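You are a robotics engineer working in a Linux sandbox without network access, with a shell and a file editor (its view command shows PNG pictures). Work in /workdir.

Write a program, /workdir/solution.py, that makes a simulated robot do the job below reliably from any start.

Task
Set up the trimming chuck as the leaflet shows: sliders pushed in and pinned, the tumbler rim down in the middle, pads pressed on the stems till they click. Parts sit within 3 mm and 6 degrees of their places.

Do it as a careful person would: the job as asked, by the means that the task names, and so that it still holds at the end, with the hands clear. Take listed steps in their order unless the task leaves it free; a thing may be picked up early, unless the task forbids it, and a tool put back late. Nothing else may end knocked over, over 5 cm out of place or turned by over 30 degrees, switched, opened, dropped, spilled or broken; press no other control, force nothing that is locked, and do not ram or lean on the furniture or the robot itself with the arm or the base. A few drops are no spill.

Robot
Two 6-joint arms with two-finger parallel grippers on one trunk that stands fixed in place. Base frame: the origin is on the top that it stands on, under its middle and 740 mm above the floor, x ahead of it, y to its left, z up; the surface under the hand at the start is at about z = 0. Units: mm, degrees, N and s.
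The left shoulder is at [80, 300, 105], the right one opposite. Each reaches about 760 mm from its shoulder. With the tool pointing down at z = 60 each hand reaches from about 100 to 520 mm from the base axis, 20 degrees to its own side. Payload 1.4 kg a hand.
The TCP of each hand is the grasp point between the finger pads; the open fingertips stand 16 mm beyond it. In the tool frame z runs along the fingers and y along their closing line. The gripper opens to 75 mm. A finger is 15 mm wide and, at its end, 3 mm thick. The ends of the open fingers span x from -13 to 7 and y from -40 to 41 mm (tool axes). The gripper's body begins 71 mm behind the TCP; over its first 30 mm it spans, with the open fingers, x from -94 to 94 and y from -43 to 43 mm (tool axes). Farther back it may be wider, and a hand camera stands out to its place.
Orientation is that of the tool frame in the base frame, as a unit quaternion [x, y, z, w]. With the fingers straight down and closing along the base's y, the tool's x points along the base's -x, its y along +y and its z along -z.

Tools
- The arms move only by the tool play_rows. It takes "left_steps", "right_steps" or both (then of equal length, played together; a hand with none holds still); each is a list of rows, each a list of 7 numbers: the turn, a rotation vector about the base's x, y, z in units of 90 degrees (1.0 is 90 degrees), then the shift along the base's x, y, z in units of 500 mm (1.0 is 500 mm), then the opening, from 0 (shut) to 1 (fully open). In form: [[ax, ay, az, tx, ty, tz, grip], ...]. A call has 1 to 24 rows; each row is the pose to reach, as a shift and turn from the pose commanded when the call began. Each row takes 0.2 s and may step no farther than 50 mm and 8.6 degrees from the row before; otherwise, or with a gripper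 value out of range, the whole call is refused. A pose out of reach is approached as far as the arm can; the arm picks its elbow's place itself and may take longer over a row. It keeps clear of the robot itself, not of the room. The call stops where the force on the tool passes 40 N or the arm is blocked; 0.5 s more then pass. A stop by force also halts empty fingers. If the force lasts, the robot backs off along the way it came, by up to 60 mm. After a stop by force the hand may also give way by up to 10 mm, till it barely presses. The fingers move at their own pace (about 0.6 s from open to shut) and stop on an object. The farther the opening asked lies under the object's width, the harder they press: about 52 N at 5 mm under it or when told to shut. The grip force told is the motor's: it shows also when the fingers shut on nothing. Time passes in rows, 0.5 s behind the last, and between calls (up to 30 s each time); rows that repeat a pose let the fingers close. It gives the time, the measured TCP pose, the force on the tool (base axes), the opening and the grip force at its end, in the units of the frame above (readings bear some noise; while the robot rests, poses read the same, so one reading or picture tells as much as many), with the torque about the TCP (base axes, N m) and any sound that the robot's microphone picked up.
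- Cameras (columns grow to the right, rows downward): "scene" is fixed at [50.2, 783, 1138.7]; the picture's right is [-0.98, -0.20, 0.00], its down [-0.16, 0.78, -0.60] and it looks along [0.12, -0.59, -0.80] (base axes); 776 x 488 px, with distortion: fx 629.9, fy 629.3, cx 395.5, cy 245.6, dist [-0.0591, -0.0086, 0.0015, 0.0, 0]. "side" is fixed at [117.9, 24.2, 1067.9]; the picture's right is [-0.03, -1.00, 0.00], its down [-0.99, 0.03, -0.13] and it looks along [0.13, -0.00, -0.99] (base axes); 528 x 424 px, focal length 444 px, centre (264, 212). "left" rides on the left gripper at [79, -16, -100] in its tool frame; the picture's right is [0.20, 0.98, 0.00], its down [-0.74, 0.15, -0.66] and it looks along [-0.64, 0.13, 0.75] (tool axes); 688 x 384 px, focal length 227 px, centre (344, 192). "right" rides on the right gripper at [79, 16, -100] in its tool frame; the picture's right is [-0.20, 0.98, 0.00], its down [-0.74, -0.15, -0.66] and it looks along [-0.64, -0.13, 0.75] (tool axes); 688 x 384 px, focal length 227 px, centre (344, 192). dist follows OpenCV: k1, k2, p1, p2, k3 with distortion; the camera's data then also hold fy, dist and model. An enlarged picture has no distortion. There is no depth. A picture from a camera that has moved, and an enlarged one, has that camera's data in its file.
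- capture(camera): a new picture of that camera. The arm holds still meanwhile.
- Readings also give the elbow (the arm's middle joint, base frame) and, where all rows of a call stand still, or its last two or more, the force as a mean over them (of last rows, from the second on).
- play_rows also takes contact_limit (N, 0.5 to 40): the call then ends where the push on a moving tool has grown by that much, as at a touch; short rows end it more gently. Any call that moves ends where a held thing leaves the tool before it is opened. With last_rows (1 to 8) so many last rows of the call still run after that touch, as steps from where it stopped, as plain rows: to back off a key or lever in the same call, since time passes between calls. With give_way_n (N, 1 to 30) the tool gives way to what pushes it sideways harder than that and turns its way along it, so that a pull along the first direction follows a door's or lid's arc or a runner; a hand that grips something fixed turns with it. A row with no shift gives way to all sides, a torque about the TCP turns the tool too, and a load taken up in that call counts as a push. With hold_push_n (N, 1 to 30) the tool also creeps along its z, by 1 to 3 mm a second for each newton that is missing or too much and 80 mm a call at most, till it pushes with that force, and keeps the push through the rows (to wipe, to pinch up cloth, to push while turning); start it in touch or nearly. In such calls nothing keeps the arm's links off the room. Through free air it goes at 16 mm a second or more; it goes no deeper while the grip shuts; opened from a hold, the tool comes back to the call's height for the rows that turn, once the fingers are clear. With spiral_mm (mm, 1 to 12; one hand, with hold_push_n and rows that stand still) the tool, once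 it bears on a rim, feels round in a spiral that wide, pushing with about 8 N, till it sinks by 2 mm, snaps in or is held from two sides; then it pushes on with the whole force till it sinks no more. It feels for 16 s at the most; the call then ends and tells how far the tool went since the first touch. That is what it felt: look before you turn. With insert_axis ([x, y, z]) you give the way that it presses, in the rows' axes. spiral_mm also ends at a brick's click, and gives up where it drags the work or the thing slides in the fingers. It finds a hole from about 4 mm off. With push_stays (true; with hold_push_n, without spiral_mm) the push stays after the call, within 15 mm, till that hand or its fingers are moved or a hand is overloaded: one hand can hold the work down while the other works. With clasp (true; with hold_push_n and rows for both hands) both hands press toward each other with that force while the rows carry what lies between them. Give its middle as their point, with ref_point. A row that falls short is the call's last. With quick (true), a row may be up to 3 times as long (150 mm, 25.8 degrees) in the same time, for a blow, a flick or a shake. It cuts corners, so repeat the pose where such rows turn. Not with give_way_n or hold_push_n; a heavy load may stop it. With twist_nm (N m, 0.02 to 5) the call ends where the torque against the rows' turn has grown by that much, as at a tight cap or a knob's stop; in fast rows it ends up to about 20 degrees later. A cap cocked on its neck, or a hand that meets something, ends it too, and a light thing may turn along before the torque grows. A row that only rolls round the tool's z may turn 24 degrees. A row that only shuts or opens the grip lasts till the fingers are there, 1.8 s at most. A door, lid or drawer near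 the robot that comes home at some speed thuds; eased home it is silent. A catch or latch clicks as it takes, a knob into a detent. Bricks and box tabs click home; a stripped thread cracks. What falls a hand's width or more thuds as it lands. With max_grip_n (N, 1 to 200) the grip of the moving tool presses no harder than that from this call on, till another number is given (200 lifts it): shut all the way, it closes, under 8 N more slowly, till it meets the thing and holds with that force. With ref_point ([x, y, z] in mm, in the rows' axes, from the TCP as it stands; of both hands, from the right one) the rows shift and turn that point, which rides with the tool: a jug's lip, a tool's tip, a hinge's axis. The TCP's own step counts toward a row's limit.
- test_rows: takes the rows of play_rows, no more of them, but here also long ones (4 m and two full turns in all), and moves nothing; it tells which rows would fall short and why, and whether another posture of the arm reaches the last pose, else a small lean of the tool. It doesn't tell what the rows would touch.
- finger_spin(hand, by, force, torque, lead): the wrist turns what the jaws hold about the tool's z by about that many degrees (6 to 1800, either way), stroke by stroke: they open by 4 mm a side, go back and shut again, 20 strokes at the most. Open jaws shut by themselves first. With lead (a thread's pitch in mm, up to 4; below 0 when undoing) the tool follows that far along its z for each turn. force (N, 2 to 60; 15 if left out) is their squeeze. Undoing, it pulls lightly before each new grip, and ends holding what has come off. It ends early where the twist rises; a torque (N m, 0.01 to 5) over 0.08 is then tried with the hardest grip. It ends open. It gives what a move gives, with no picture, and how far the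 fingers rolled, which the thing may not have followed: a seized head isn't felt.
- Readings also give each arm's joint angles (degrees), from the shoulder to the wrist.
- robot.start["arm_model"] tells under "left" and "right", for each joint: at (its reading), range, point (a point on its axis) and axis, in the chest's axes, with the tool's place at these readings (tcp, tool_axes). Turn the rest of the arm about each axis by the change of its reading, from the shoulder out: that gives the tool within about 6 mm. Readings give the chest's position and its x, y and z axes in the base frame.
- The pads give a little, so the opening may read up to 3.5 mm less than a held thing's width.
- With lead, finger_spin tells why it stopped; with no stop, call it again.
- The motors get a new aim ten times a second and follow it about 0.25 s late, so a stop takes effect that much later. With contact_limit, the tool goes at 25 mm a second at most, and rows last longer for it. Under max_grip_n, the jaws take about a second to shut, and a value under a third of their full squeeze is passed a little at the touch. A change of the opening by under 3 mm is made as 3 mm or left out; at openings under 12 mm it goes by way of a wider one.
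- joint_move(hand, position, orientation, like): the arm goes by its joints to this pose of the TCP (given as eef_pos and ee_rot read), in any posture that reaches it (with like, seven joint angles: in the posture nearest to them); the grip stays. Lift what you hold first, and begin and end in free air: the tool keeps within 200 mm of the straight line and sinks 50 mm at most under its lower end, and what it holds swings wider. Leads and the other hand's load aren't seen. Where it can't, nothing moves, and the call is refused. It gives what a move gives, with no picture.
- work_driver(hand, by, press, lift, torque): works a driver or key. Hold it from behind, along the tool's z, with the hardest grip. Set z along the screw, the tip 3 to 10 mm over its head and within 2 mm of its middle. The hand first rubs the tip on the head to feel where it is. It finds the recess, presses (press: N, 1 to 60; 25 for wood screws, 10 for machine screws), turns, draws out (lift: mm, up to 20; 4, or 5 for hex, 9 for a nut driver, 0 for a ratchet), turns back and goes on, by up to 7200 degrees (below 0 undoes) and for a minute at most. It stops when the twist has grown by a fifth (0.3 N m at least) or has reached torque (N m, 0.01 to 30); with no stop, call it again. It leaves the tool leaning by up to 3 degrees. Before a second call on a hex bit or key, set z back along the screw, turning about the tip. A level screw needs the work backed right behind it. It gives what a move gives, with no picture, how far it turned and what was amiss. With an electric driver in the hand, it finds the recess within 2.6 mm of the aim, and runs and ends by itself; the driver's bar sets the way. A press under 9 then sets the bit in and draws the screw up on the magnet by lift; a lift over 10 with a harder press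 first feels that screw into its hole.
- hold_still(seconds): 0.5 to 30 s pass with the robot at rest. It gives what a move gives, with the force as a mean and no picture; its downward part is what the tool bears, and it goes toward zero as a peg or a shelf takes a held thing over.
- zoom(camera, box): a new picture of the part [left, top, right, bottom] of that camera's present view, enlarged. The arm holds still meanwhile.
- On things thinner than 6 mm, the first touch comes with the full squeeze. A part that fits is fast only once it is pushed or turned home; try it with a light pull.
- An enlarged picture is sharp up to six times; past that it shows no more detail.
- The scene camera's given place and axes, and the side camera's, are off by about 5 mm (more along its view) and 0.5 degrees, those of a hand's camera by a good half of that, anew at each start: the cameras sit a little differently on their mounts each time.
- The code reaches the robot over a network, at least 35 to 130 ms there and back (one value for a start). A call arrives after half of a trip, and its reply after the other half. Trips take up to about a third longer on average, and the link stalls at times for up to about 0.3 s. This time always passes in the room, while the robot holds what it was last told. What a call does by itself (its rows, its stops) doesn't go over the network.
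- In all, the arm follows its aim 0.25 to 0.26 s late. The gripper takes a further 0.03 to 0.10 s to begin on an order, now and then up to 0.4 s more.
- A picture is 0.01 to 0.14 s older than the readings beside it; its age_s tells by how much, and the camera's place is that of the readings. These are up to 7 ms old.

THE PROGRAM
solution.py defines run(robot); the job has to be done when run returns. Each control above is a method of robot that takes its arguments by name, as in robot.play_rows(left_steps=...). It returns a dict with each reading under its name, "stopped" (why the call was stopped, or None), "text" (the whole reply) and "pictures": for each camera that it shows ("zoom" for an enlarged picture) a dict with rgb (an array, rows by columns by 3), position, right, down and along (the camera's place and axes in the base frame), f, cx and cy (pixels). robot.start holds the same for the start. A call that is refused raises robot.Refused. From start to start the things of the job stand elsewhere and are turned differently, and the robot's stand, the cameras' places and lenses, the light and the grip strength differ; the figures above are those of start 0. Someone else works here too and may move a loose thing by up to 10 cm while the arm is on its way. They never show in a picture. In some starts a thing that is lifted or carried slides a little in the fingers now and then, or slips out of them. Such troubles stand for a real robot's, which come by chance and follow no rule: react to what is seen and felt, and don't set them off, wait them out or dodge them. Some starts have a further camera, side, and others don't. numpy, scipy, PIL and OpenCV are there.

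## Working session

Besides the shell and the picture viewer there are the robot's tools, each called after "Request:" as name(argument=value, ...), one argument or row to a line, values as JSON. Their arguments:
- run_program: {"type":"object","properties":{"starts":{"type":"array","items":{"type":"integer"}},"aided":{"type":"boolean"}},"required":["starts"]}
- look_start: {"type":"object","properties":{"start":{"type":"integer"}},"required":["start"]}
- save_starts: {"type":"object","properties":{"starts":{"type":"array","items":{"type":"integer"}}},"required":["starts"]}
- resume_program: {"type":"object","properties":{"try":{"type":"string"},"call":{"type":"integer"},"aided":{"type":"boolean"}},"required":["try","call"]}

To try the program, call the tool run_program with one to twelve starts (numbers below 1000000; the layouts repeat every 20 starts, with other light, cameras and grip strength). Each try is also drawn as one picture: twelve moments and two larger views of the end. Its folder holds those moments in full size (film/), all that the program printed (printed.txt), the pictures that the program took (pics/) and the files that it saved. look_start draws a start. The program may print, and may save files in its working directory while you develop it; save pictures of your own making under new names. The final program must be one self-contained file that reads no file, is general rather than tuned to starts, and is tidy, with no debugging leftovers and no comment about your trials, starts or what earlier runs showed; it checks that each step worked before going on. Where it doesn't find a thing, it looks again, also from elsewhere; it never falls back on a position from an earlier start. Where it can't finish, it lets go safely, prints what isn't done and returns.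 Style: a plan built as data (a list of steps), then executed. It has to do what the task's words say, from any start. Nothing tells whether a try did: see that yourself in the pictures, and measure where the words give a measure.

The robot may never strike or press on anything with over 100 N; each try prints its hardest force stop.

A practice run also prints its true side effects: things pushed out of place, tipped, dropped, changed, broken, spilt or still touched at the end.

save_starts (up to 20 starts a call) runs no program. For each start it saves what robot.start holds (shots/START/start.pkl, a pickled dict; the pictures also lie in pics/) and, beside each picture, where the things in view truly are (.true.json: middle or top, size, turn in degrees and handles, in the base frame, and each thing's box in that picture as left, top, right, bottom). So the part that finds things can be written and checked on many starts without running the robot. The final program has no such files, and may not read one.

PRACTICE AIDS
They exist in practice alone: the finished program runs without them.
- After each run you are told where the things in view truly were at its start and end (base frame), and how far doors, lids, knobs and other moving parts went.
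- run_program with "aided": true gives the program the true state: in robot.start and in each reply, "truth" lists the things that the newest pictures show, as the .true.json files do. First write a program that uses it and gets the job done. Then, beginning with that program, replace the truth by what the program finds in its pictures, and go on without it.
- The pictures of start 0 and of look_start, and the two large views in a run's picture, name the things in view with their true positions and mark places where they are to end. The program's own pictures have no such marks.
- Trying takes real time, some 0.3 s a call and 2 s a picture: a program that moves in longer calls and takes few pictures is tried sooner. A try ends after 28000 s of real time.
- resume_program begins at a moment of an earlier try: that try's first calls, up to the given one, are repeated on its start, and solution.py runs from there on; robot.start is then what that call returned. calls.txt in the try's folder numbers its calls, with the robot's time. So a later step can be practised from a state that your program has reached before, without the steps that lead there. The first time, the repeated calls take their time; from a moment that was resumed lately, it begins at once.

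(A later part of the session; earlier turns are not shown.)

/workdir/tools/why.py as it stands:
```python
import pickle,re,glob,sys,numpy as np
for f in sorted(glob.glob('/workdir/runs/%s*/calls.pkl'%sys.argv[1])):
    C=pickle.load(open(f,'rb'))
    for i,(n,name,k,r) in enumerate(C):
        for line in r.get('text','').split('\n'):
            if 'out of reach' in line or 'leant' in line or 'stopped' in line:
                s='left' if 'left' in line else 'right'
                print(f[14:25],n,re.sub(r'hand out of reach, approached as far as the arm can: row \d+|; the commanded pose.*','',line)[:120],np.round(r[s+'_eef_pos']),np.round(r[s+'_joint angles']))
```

```bash
cd /workdir && wc -l src/*.py && python3 tools/why.py 028
```

```text
   136 src/a_geo.py
   352 src/b_fit.py
   132 src/c_shapes.py
   136 src/c_xparts.py
    86 src/d_cal.py
   226 src/e_find.py
   190 src/f_arm.py
   110 src/g_room.py
   314 src/h_cell.py
   219 src/i_plan.py
   321 src/j_work.py
    68 src/k_main.py
  2290 total
028_start66 413 left  (row 3: the arm would meet the robot's body; short by 6.0 mm and 0.0 degrees) [ 188. -174.   36.] [ 81.  37.   0.  79.  48. 123.  87.]
028_start66 423 left  (row 6: the arm would meet the robot's body; short by 4.0 mm and 0.0 degrees) [ 198. -179.   29.] [ 79.  51.   0.  53.  71. 119.  84.]
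028_start67 326 left  (row 3: the arm would meet the other arm; short by 17.0 mm and 1.0 degrees) [ 111. -166.  135.] [ 91.  31.   0.  65.  69. 126.  86.]
028_start67 457 stopped in row 12 (right hand): the arm was blocked [330.  12. 110.] [ 50.  -4.   0. 127.   2.  94.   8.]
028_start77 76 left  (row 6: the arm would meet the robot's body; short by 6.0 mm and 0.0 degrees) [198. 244.  44.] [ 30.  -8.   0. 133.  62.  97.   1.]
```

Request:
run_program(
  starts=[41,44,50,52,53],
)

```text
start 41: the program ran to its end; ended at 587 s after 419 calls; force stops 0; side effects: none; picture: runs/029_start41/film.png
truly, at the start (base frame, mm): jaw slider middle [488.0, 234.0, 26.0], turned -165.0 degrees; locking pin middle [445.0, 315.0, 30.0], turned -90.0 degrees; jaw stem middle [445.0, -125.0, 42.0], turned -90.0 degrees; jaw slider middle [360.0, 225.0, 26.0], turned 0.0 degrees; locking pin middle [390.0, 315.0, 30.0], turned -90.0 degrees; jaw stem middle [395.0, -125.0, 42.0], turned -90.0 degrees; jaw slider middle [244.0, 226.0, 26.0], turned 11.0 degrees; locking pin middle [335.0, 315.0, 30.0], turned -90.0 degrees; jaw stem middle [345.0, -125.0, 42.0], turned -90.0 degrees; upturned tumbler middle [175.0, -100.0, 43.0], turned 138.0 degrees; jaw pad middle [478.0, -255.0, 22.0], turned -180.0 degrees; jaw pad middle [315.0, -259.0, 22.0], turned -73.0 degrees; jaw pad middle [314.0, -205.0, 22.0], turned 90.0 degrees; chuck plate middle [355.0, 50.0, 28.0], turned -90.0 degrees; chuck board middle [355.0, 50.0, 14.0], turned -90.0 degrees; chuck leaflet middle [637.0, 82.0, 133.0], turned -91.0 degrees
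truly, at the end (base frame, mm): jaw slider middle [326.0, 101.0, 50.0], turned 120.0 degrees; locking pin middle [318.0, 114.0, 46.0], turned -151.0 degrees; jaw stem middle [395.0, 50.0, 74.0], turned -79.0 degrees; jaw slider middle [414.0, 50.0, 50.0], turned 0.0 degrees; locking pin middle [429.0, 50.0, 46.0], turned -102.0 degrees; jaw stem middle [334.0, 86.0, 74.0], turned -60.0 degrees; jaw slider middle [325.0, -1.0, 50.0], turned -119.0 degrees; locking pin middle [318.0, -14.0, 46.0], turned 150.0 degrees; jaw stem middle [334.0, 15.0, 74.0], turned -74.0 degrees; upturned tumbler middle [355.0, 51.0, 71.0], turned 154.0 degrees; jaw pad middle [334.0, 86.0, 102.0], turned -96.0 degrees; jaw pad middle [334.0, 15.0, 102.0], turned -19.0 degrees; jaw pad middle [395.0, 50.0, 102.0], turned 93.0 degrees; orange t-shirt middle [364.0, 632.0, 32.0], its own corners (two of the hem, then the upper outer ends) [[359.0, 711.0, 1.0], [369.0, 639.0, 1.0], [266.0, 582.0, 1.0], [441.0, 687.0, 1.0]], the middle of its top edge [342.0, 548.0, 5.0], 21% lying open; chuck plate middle [355.0, 50.0, 28.0], turned -90.0 degrees; chuck board middle [355.0, 50.0, 14.0], turned -90.0 degrees
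The chuck is set up.

start 44: the program ran to its end; ended at 606 s after 411 calls; force stops 0; side effects: none; picture: runs/029_start44/film.png
truly, at the start (base frame, mm): jaw slider middle [453.0, 232.0, 26.0], turned 111.0 degrees; locking pin middle [445.0, 315.0, 30.0], turned -90.0 degrees; jaw stem middle [445.0, -125.0, 42.0], turned -90.0 degrees; jaw slider middle [368.0, 262.0, 26.0], turned 76.0 degrees; locking pin middle [390.0, 315.0, 30.0], turned -90.0 degrees; jaw stem middle [395.0, -125.0, 42.0], turned -90.0 degrees; jaw slider middle [219.0, 242.0, 26.0], turned 126.0 degrees; locking pin middle [335.0, 315.0, 30.0], turned -90.0 degrees; jaw stem middle [345.0, -125.0, 42.0], turned -90.0 degrees; upturned tumbler middle [182.0, -137.0, 43.0], turned 89.0 degrees; jaw pad middle [450.0, -205.0, 22.0], turned 90.0 degrees; jaw pad middle [493.0, -271.0, 17.0], turned -155.0 degrees; jaw pad middle [310.0, -236.0, 22.0], turned 14.0 degrees; chuck plate middle [355.0, 50.0, 28.0], turned -90.0 degrees; chuck leaflet middle [638.0, 164.0, 133.0], turned -91.0 degrees; chuck board middle [355.0, 50.0, 14.0], turned -90.0 degrees
truly, at the end (base frame, mm): jaw slider middle [325.0, -1.0, 50.0], turned -120.0 degrees; locking pin middle [318.0, 114.0, 46.0], turned -151.0 degrees; jaw stem middle [396.0, 50.0, 74.0], turned -76.0 degrees; jaw slider middle [414.0, 50.0, 50.0], turned 0.0 degrees; locking pin middle [429.0, 50.0, 46.0], turned -102.0 degrees; jaw stem middle [334.0, 85.0, 74.0], turned -60.0 degrees; jaw slider middle [325.0, 101.0, 50.0], turned 120.0 degrees; locking pin middle [318.0, -14.0, 46.0], turned 153.0 degrees; jaw stem middle [334.0, 15.0, 74.0], turned -75.0 degrees; upturned tumbler middle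 [354.0, 51.0, 71.0], turned 104.0 degrees; jaw pad middle [334.0, 85.0, 102.0], turned -176.0 degrees; jaw pad middle [396.0, 50.0, 102.0], turned -64.0 degrees; jaw pad middle [334.0, 15.0, 102.0], turned 60.0 degrees; orange t-shirt middle [364.0, 632.0, 32.0], its own corners (two of the hem, then the upper outer ends) [[359.0, 711.0, 1.0], [369.0, 639.0, 1.0], [266.0, 582.0, 1.0], [441.0, 687.0, 1.0]], the middle of its top edge [342.0, 548.0, 5.0], 21% lying open; chuck plate middle [355.0, 50.0, 28.0], turned -90.0 degrees; chuck board middle [355.0, 50.0, 14.0], turned -90.0 degrees
The chuck is set up.

start 50: the program ran to its end; ended at 669 s after 429 calls; force stops 0; side effects: none; picture: runs/029_start50/film.png
truly, at the start (base frame, mm): jaw slider middle [491.0, 212.0, 26.0], turned 102.0 degrees; locking pin middle [445.0, 315.0, 30.0], turned -90.0 degrees; jaw stem middle [445.0, -125.0, 42.0], turned -90.0 degrees; jaw slider middle [342.0, 216.0, 26.0], turned -170.0 degrees; locking pin middle [390.0, 315.0, 30.0], turned -90.0 degrees; jaw stem middle [395.0, -125.0, 42.0], turned -90.0 degrees; jaw slider middle [195.0, 235.0, 14.0], turned 78.0 degrees; locking pin middle [335.0, 315.0, 30.0], turned -90.0 degrees; jaw stem middle [345.0, -125.0, 42.0], turned -90.0 degrees; upturned tumbler middle [223.0, -116.0, 55.0], turned -83.0 degrees; jaw pad middle [446.0, -173.0, 22.0], turned -155.0 degrees; jaw pad middle [473.0, -270.0, 17.0], turned -24.0 degrees; jaw pad middle [314.0, -205.0, 22.0], turned 90.0 degrees; chuck plate middle [355.0, 50.0, 28.0], turned -90.0 degrees; chuck board middle [355.0, 50.0, 14.0], turned -90.0 degrees; orange t-shirt middle [364.0, 632.0, 32.0], its own corners (two of the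 hem, then the upper outer ends) [[359.0, 711.0, 1.0], [369.0, 639.0, 1.0], [266.0, 582.0, 1.0], [441.0, 687.0, 1.0]], the middle of its top edge [342.0, 548.0, 5.0], 21% lying open
truly, at the end (base frame, mm): jaw slider middle [414.0, 50.0, 50.0], turned 0.0 degrees; locking pin middle [318.0, 114.0, 46.0], turned -147.0 degrees; jaw stem middle [396.0, 50.0, 74.0], turned -76.0 degrees; jaw slider middle [325.0, -1.0, 50.0], turned -120.0 degrees; locking pin middle [429.0, 50.0, 46.0], turned -100.0 degrees; jaw stem middle [335.0, 85.0, 74.0], turned -59.0 degrees; jaw slider middle [325.0, 101.0, 50.0], turned 120.0 degrees; locking pin middle [318.0, -14.0, 46.0], turned 153.0 degrees; jaw stem middle [334.0, 15.0, 74.0], turned -75.0 degrees; upturned tumbler middle [354.0, 51.0, 71.0], turned -68.0 degrees; jaw pad middle [334.0, 15.0, 102.0], turned -147.0 degrees; jaw pad middle [396.0, 50.0, 102.0], turned 64.0 degrees; jaw pad middle [335.0, 85.0, 102.0], turned 103.0 degrees; orange t-shirt middle [364.0, 632.0, 32.0], its own corners (two of the hem, then the upper outer ends) [[359.0, 711.0, 1.0], [369.0, 639.0, 1.0], [266.0, 582.0, 1.0], [441.0, 687.0, 1.0]], the middle of its top edge [342.0, 548.0, 5.0], 21% lying open; chuck plate middle [355.0, 50.0, 28.0], turned -90.0 degrees; chuck board middle [355.0, 50.0, 14.0], turned -90.0 degrees
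The chuck is set up.

start 52: the program ran to its end; ended at 626 s after 430 calls; force stops 0; side effects: none; picture: runs/029_start52/film.png
truly, at the start (base frame, mm): jaw slider middle [488.0, 232.0, 26.0], turned -140.0 degrees; locking pin middle [445.0, 315.0, 30.0], turned -90.0 degrees; jaw stem middle [445.0, -125.0, 42.0], turned -90.0 degrees; jaw slider middle [373.0, 265.0, 26.0], turned 147.0 degrees; locking pin middle [390.0, 315.0, 30.0], turned -90.0 degrees; jaw stem middle [395.0, -125.0, 42.0], turned -90.0 degrees; jaw slider middle [192.0, 89.0, 19.0], turned 101.0 degrees; locking pin middle [335.0, 315.0, 30.0], turned -90.0 degrees; jaw stem middle [345.0, -125.0, 42.0], turned -90.0 degrees; upturned tumbler middle [168.0, -154.0, 43.0], turned 149.0 degrees; jaw pad middle [450.0, -205.0, 22.0], turned 90.0 degrees; jaw pad middle [508.0, -217.0, 16.0], turned -36.0 degrees; jaw pad middle [314.0, -205.0, 22.0], turned 90.0 degrees; chuck plate middle [355.0, 50.0, 28.0], turned -90.0 degrees; chuck board middle [355.0, 50.0, 14.0], turned -90.0 degrees; chuck leaflet middle [635.0, 61.0, 133.0], turned -91.0 degrees
truly, at the end (base frame, mm): jaw slider middle [325.0, -1.0, 50.0], turned -120.0 degrees; locking pin middle [318.0, 114.0, 46.0], turned -155.0 degrees; jaw stem middle [334.0, 86.0, 74.0], turned -59.0 degrees; jaw slider middle [325.0, 101.0, 50.0], turned 120.0 degrees; locking pin middle [429.0, 50.0, 46.0], turned -116.0 degrees; jaw stem middle [395.0, 49.0, 74.0], turned -75.0 degrees; jaw slider middle [414.0, 50.0, 50.0], turned 0.0 degrees; locking pin middle [318.0, -14.0, 46.0], turned 141.0 degrees; jaw stem middle [334.0, 15.0, 74.0], turned -76.0 degrees; upturned tumbler middle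 [354.0, 51.0, 71.0], turned 164.0 degrees; jaw pad middle [334.0, 86.0, 102.0], turned 168.0 degrees; jaw pad middle [395.0, 49.0, 102.0], turned -39.0 degrees; jaw pad middle [334.0, 15.0, 102.0], turned 135.0 degrees; orange t-shirt middle [364.0, 632.0, 32.0], its own corners (two of the hem, then the upper outer ends) [[359.0, 711.0, 1.0], [369.0, 639.0, 1.0], [266.0, 582.0, 1.0], [441.0, 687.0, 1.0]], the middle of its top edge [342.0, 548.0, 5.0], 21% lying open; chuck plate middle [355.0, 50.0, 28.0], turned -90.0 degrees; chuck board middle [355.0, 50.0, 14.0], turned -90.0 degrees
The chuck is set up.

start 53: the program ran to its end; ended at 583 s after 410 calls; force stops 0; side effects: none; picture: runs/029_start53/film.png
truly, at the start (base frame, mm): jaw slider middle [398.0, 225.0, 26.0], turned 0.0 degrees; locking pin middle [395.0, 315.0, 30.0], turned -90.0 degrees; jaw stem middle [395.0, -125.0, 42.0], turned -90.0 degrees; jaw slider middle [305.0, 205.0, 26.0], turned -165.0 degrees; locking pin middle [340.0, 315.0, 30.0], turned -90.0 degrees; jaw stem middle [345.0, -125.0, 42.0], turned -90.0 degrees; jaw slider middle [138.0, 230.0, 14.0], turned 84.0 degrees; locking pin middle [285.0, 315.0, 30.0], turned -90.0 degrees; jaw stem middle [295.0, -125.0, 42.0], turned -90.0 degrees; upturned tumbler middle [210.0, -140.0, 55.0], turned -90.0 degrees; jaw pad middle [442.0, -236.0, 22.0], turned 19.0 degrees; jaw pad middle [332.0, -205.0, 22.0], turned 90.0 degrees; jaw pad middle [264.0, -205.0, 22.0], turned 90.0 degrees; chuck plate middle [305.0, 50.0, 28.0], turned -90.0 degrees; chuck board middle [305.0, 50.0, 14.0], turned -90.0 degrees; chuck leaflet middle [589.0, 34.0, 133.0], turned -89.0 degrees
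truly, at the end (base frame, mm): jaw slider middle [275.0, -1.0, 50.0], turned -120.0 degrees; locking pin middle [268.0, -14.0, 46.0], turned 154.0 degrees; jaw stem middle [285.0, 85.0, 74.0], turned -59.0 degrees; jaw slider middle [276.0, 101.0, 50.0], turned 120.0 degrees; locking pin middle [268.0, 114.0, 46.0], turned -150.0 degrees; jaw stem middle [284.0, 14.0, 74.0], turned -60.0 degrees; jaw slider middle [364.0, 50.0, 50.0], turned 1.0 degrees; locking pin middle [379.0, 50.0, 46.0], turned -90.0 degrees; jaw stem middle [346.0, 50.0, 74.0], turned -75.0 degrees; upturned tumbler middle [304.0, 49.0, 71.0], turned -73.0 degrees; jaw pad middle [284.0, 14.0, 102.0], turned 63.0 degrees; jaw pad middle [346.0, 50.0, 102.0], turned 106.0 degrees; jaw pad middle [285.0, 85.0, 102.0], turned 149.0 degrees; orange t-shirt middle [314.0, 632.0, 32.0], its own corners (two of the hem, then the upper outer ends) [[309.0, 711.0, 1.0], [319.0, 639.0, 1.0], [216.0, 582.0, 1.0], [391.0, 687.0, 1.0]], the middle of its top edge [292.0, 548.0, 5.0], 21% lying open; chuck plate middle [305.0, 50.0, 28.0], turned -90.0 degrees; chuck board middle [305.0, 50.0, 14.0], turned -90.0 degrees
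The chuck is set up.
```

```bash
cd /workdir; df -h /workdir | tail -1; python3 tools/why.py 029; for s in 41 44 50 52 53; do echo == $s; grep -i -n "setback\|slip\|again\|moved" runs/029_start$s/out.txt | head -10; done
```

```text
/dev/vda        252G  8.3G   73G  11% /
== 41
== 44
== 50
== 52
== 53
```

Request:
run_program(
  starts=[54,55,58,60,62],
)

```text
start 54: the program ran to its end; ended at 624 s after 419 calls; force stops 0; side effects: none; picture: runs/030_start54/film.png
truly, at the start (base frame, mm): jaw slider middle [428.0, 309.0, 26.0], turned -151.0 degrees; locking pin middle [395.0, 365.0, 30.0], turned -90.0 degrees; jaw stem middle [395.0, -75.0, 42.0], turned -90.0 degrees; jaw slider middle [324.0, 294.0, 26.0], turned 69.0 degrees; locking pin middle [340.0, 365.0, 30.0], turned -90.0 degrees; jaw stem middle [345.0, -75.0, 42.0], turned -90.0 degrees; jaw slider middle [216.0, 267.0, 26.0], turned 149.0 degrees; locking pin middle [285.0, 365.0, 30.0], turned -90.0 degrees; jaw stem middle [295.0, -75.0, 42.0], turned -90.0 degrees; upturned tumbler middle [113.0, -87.0, 43.0], turned -138.0 degrees; jaw pad middle [455.0, -145.0, 17.0], turned -138.0 degrees; jaw pad middle [193.0, -133.0, 22.0], turned 34.0 degrees; jaw pad middle [264.0, -155.0, 22.0], turned 90.0 degrees; chuck plate middle [305.0, 100.0, 28.0], turned -90.0 degrees; chuck board middle [305.0, 100.0, 14.0], turned -90.0 degrees; chuck leaflet middle [582.0, 119.0, 133.0], turned -93.0 degrees
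truly, at the end (base frame, mm): jaw slider middle [276.0, 49.0, 50.0], turned -120.0 degrees; locking pin middle [268.0, 36.0, 46.0], turned 157.0 degrees; jaw stem middle [285.0, 65.0, 74.0], turned -59.0 degrees; jaw slider middle [364.0, 100.0, 50.0], turned 0.0 degrees; locking pin middle [379.0, 100.0, 46.0], turned -96.0 degrees; jaw stem middle [345.0, 100.0, 74.0], turned -75.0 degrees; jaw slider middle [276.0, 152.0, 50.0], turned 120.0 degrees; locking pin middle [268.0, 165.0, 46.0], turned -158.0 degrees; jaw stem middle [284.0, 136.0, 74.0], turned -60.0 degrees; upturned tumbler middle [305.0, 101.0, 71.0], turned -62.0 degrees; jaw pad middle [285.0, 65.0, 102.0], turned -124.0 degrees; jaw pad middle [345.0, 100.0, 102.0], turned 94.0 degrees; jaw pad middle [284.0, 136.0, 102.0], turned 106.0 degrees; orange t-shirt middle [314.0, 682.0, 32.0], its own corners (two of the hem, then the upper outer ends) [[309.0, 761.0, 1.0], [319.0, 689.0, 1.0], [216.0, 632.0, 1.0], [391.0, 737.0, 1.0]], the middle of its top edge [292.0, 598.0, 5.0], 21% lying open; chuck plate middle [305.0, 100.0, 28.0], turned -90.0 degrees; chuck board middle [305.0, 100.0, 14.0], turned -90.0 degrees
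The chuck is set up.

start 55: the program ran to its end; ended at 649 s after 433 calls; force stops 0; side effects: none; picture: runs/030_start55/film.png
truly, at the start (base frame, mm): jaw slider middle [490.0, 204.0, 26.0], turned -5.0 degrees; locking pin middle [445.0, 265.0, 30.0], turned -90.0 degrees; jaw stem middle [445.0, -175.0, 42.0], turned -90.0 degrees; jaw slider middle [363.0, 204.0, 26.0], turned -105.0 degrees; locking pin middle [390.0, 265.0, 30.0], turned -90.0 degrees; jaw stem middle [395.0, -175.0, 42.0], turned -90.0 degrees; jaw slider middle [296.0, 173.0, 26.0], turned 16.0 degrees; locking pin middle [335.0, 265.0, 30.0], turned -90.0 degrees; jaw stem middle [345.0, -175.0, 42.0], turned -90.0 degrees; upturned tumbler middle [167.0, -172.0, 43.0], turned -133.0 degrees; jaw pad middle [450.0, -255.0, 22.0], turned 90.0 degrees; jaw pad middle [473.0, -306.0, 22.0], turned 174.0 degrees; jaw pad middle [314.0, -263.0, 22.0], turned 128.0 degrees; orange t-shirt middle [364.0, 582.0, 32.0], its own corners (two of the hem, then the upper outer ends) [[359.0, 661.0, 1.0], [369.0, 589.0, 1.0], [266.0, 532.0, 1.0], [441.0, 637.0, 1.0]], the middle of its top edge [342.0, 498.0, 5.0], 21% lying open; chuck plate middle [355.0, 0.0, 28.0], turned -90.0 degrees; chuck board middle [355.0, 0.0, 14.0], turned -90.0 degrees
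truly, at the end (base frame, mm): jaw slider middle [414.0, 0.0, 50.0], turned 0.0 degrees; locking pin middle [318.0, 64.0, 46.0], turned -151.0 degrees; jaw stem middle [395.0, -1.0, 74.0], turned -57.0 degrees; jaw slider middle [326.0, 51.0, 50.0], turned 120.0 degrees; locking pin middle [318.0, -64.0, 46.0], turned 149.0 degrees; jaw stem middle [334.0, 35.0, 74.0], turned -58.0 degrees; jaw slider middle [325.0, -51.0, 50.0], turned -120.0 degrees; locking pin middle [429.0, 0.0, 46.0], turned -85.0 degrees; jaw stem middle [335.0, -36.0, 74.0], turned -80.0 degrees; upturned tumbler middle [354.0, -1.0, 71.0], turned -148.0 degrees; jaw pad middle [395.0, -1.0, 102.0], turned 106.0 degrees; jaw pad middle [335.0, -36.0, 102.0], turned -126.0 degrees; jaw pad middle [334.0, 35.0, 102.0], turned -157.0 degrees; orange t-shirt middle [364.0, 582.0, 32.0], its own corners (two of the hem, then the upper outer ends) [[359.0, 661.0, 1.0], [369.0, 589.0, 1.0], [266.0, 532.0, 1.0], [441.0, 637.0, 1.0]], the middle of its top edge [342.0, 498.0, 5.0], 21% lying open; chuck plate middle [355.0, 0.0, 28.0], turned -90.0 degrees; chuck board middle [355.0, 0.0, 14.0], turned -90.0 degrees
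The chuck is set up.

start 58: the program ran to its end; ended at 675 s after 436 calls; force stops 0; side effects: none; picture: runs/030_start58/film.png
truly, at the start (base frame, mm): jaw slider middle [513.0, 172.0, 19.0], turned -89.0 degrees; locking pin middle [445.0, 265.0, 30.0], turned -90.0 degrees; jaw stem middle [445.0, -175.0, 42.0], turned -90.0 degrees; jaw slider middle [360.0, 175.0, 26.0], turned 0.0 degrees; locking pin middle [390.0, 265.0, 30.0], turned -90.0 degrees; jaw stem middle [395.0, -175.0, 42.0], turned -90.0 degrees; jaw slider middle [188.0, 148.0, 20.0], turned 162.0 degrees; locking pin middle [335.0, 265.0, 30.0], turned -90.0 degrees; jaw stem middle [345.0, -175.0, 42.0], turned -90.0 degrees; upturned tumbler middle [216.0, -201.0, 55.0], turned 47.0 degrees; jaw pad middle [460.0, -306.0, 22.0], turned 65.0 degrees; jaw pad middle [366.0, -296.0, 22.0], turned -174.0 degrees; jaw pad middle [314.0, -255.0, 22.0], turned 90.0 degrees; chuck leaflet middle [614.0, -124.0, 133.0], turned -92.0 degrees; orange t-shirt middle [364.0, 582.0, 32.0], its own corners (two of the hem, then the upper outer ends) [[359.0, 661.0, 1.0], [369.0, 589.0, 1.0], [266.0, 532.0, 1.0], [441.0, 637.0, 1.0]], the middle of its top edge [342.0, 498.0, 5.0], 21% lying open; chuck plate middle [355.0, 0.0, 28.0], turned -90.0 degrees
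truly, at the end (base frame, mm): jaw slider middle [326.0, -51.0, 50.0], turned -120.0 degrees; locking pin middle [429.0, 0.0, 46.0], turned -90.0 degrees; jaw stem middle [396.0, -1.0, 74.0], turned -59.0 degrees; jaw slider middle [414.0, 0.0, 50.0], turned 0.0 degrees; locking pin middle [318.0, -64.0, 46.0], turned 164.0 degrees; jaw stem middle [335.0, -36.0, 74.0], turned -60.0 degrees; jaw slider middle [325.0, 51.0, 50.0], turned 120.0 degrees; locking pin middle [318.0, 64.0, 46.0], turned -150.0 degrees; jaw stem middle [334.0, 35.0, 74.0], turned -75.0 degrees; upturned tumbler middle [354.0, 0.0, 71.0], turned 66.0 degrees; jaw pad middle [334.0, 35.0, 102.0], turned 157.0 degrees; jaw pad middle [335.0, -36.0, 102.0], turned -110.0 degrees; jaw pad middle [396.0, -1.0, 102.0], turned 104.0 degrees; orange t-shirt middle [364.0, 582.0, 32.0], its own corners (two of the hem, then the upper outer ends) [[359.0, 661.0, 1.0], [369.0, 589.0, 1.0], [266.0, 532.0, 1.0], [441.0, 637.0, 1.0]], the middle of its top edge [342.0, 498.0, 5.0], 21% lying open
The chuck is set up.

start 60: the program ran to its end; ended at 623 s after 425 calls; force stops 0; side effects: none; picture: runs/030_start60/film.png
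truly, at the start (base frame, mm): jaw slider middle [448.0, 225.0, 26.0], turned 0.0 degrees; locking pin middle [445.0, 315.0, 30.0], turned -90.0 degrees; jaw stem middle [445.0, -125.0, 42.0], turned -90.0 degrees; jaw slider middle [373.0, 228.0, 26.0], turned 76.0 degrees; locking pin middle [390.0, 315.0, 30.0], turned -90.0 degrees; jaw stem middle [395.0, -125.0, 42.0], turned -90.0 degrees; jaw slider middle [301.0, 224.0, 26.0], turned 36.0 degrees; locking pin middle [335.0, 315.0, 30.0], turned -90.0 degrees; jaw stem middle [345.0, -125.0, 42.0], turned -90.0 degrees; upturned tumbler middle [170.0, -149.0, 43.0], turned 125.0 degrees; jaw pad middle [475.0, -270.0, 17.0], turned 10.0 degrees; jaw pad middle [442.0, -187.0, 22.0], turned 79.0 degrees; jaw pad middle [257.0, -178.0, 22.0], turned -103.0 degrees; chuck plate middle [355.0, 50.0, 28.0], turned -90.0 degrees; chuck board middle [355.0, 50.0, 14.0], turned -90.0 degrees; chuck leaflet middle [629.0, 72.0, 133.0], turned -85.0 degrees
truly, at the end (base frame, mm): jaw slider middle [414.0, 50.0, 50.0], turned 0.0 degrees; locking pin middle [429.0, 50.0, 46.0], turned -97.0 degrees; jaw slider middle [325.0, 101.0, 50.0], turned 120.0 degrees; locking pin middle [318.0, 114.0, 46.0], turned -151.0 degrees; jaw stem middle [334.0, 85.0, 74.0], turned -59.0 degrees; jaw slider middle [325.0, -2.0, 50.0], turned -120.0 degrees; locking pin middle [318.0, -15.0, 46.0], turned 141.0 degrees; jaw stem middle [334.0, 14.0, 74.0], turned -75.0 degrees; upturned tumbler middle [354.0, 51.0, 71.0], turned 140.0 degrees; jaw pad middle [396.0, 50.0, 102.0], turned 95.0 degrees; jaw pad middle [334.0, 14.0, 102.0], turned 126.0 degrees; jaw pad middle [334.0, 85.0, 102.0], turned -85.0 degrees; orange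 t-shirt middle [364.0, 632.0, 32.0], its own corners (two of the hem, then the upper outer ends) [[359.0, 711.0, 1.0], [369.0, 639.0, 1.0], [266.0, 582.0, 1.0], [441.0, 687.0, 1.0]], the middle of its top edge [342.0, 548.0, 5.0], 21% lying open; chuck plate middle [355.0, 50.0, 28.0], turned -90.0 degrees; chuck board middle [355.0, 50.0, 14.0], turned -90.0 degrees
The chuck is set up.

start 62: the program ran to its end; ended at 580 s after 406 calls; force stops 0; side effects: none; picture: runs/030_start62/film.png
truly, at the start (base frame, mm): jaw slider middle [448.0, 225.0, 26.0], turned 0.0 degrees; locking pin middle [488.0, 301.0, 29.0], turned -27.0 degrees; jaw stem middle [445.0, -125.0, 42.0], turned -90.0 degrees; jaw slider middle [360.0, 225.0, 26.0], turned 0.0 degrees; locking pin middle [390.0, 315.0, 30.0], turned -90.0 degrees; jaw stem middle [395.0, -125.0, 42.0], turned -90.0 degrees; jaw slider middle [272.0, 225.0, 26.0], turned 0.0 degrees; locking pin middle [335.0, 315.0, 30.0], turned -90.0 degrees; jaw stem middle [345.0, -125.0, 42.0], turned -90.0 degrees; upturned tumbler middle [260.0, -140.0, 55.0], turned -90.0 degrees; jaw pad middle [406.0, -192.0, 22.0], turned -161.0 degrees; jaw pad middle [341.0, -272.0, 16.0], turned 88.0 degrees; jaw pad middle [314.0, -205.0, 22.0], turned 90.0 degrees; chuck plate middle [355.0, 50.0, 28.0], turned -90.0 degrees; chuck board middle [355.0, 50.0, 14.0], turned -90.0 degrees; chuck leaflet middle [626.0, 85.0, 133.0], turned -86.0 degrees
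truly, at the end (base frame, mm): jaw slider middle [414.0, 50.0, 50.0], turned 0.0 degrees; locking pin middle [318.0, 114.0, 46.0], turned -81.0 degrees; jaw stem middle [395.0, 50.0, 74.0], turned -75.0 degrees; jaw slider middle [325.0, -1.0, 50.0], turned -120.0 degrees; locking pin middle [429.0, 50.0, 46.0], turned -105.0 degrees; jaw stem middle [334.0, 14.0, 74.0], turned -75.0 degrees; jaw slider middle [325.0, 101.0, 50.0], turned 120.0 degrees; locking pin middle [318.0, -14.0, 46.0], turned 164.0 degrees; jaw stem middle [334.0, 86.0, 74.0], turned -60.0 degrees; upturned tumbler middle [354.0, 49.0, 71.0], turned -61.0 degrees; jaw pad middle [334.0, 86.0, 102.0], turned -89.0 degrees; jaw pad middle [395.0, 50.0, 102.0], turned -173.0 degrees; jaw pad middle [334.0, 14.0, 102.0], turned 136.0 degrees; orange t-shirt middle [364.0, 632.0, 32.0], its own corners (two of the hem, then the upper outer ends) [[359.0, 711.0, 1.0], [369.0, 639.0, 1.0], [266.0, 582.0, 1.0], [441.0, 687.0, 1.0]], the middle of its top edge [342.0, 548.0, 5.0], 21% lying open; chuck plate middle [355.0, 50.0, 28.0], turned -90.0 degrees; chuck board middle [355.0, 50.0, 14.0], turned -90.0 degrees
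The chuck is set up.
```

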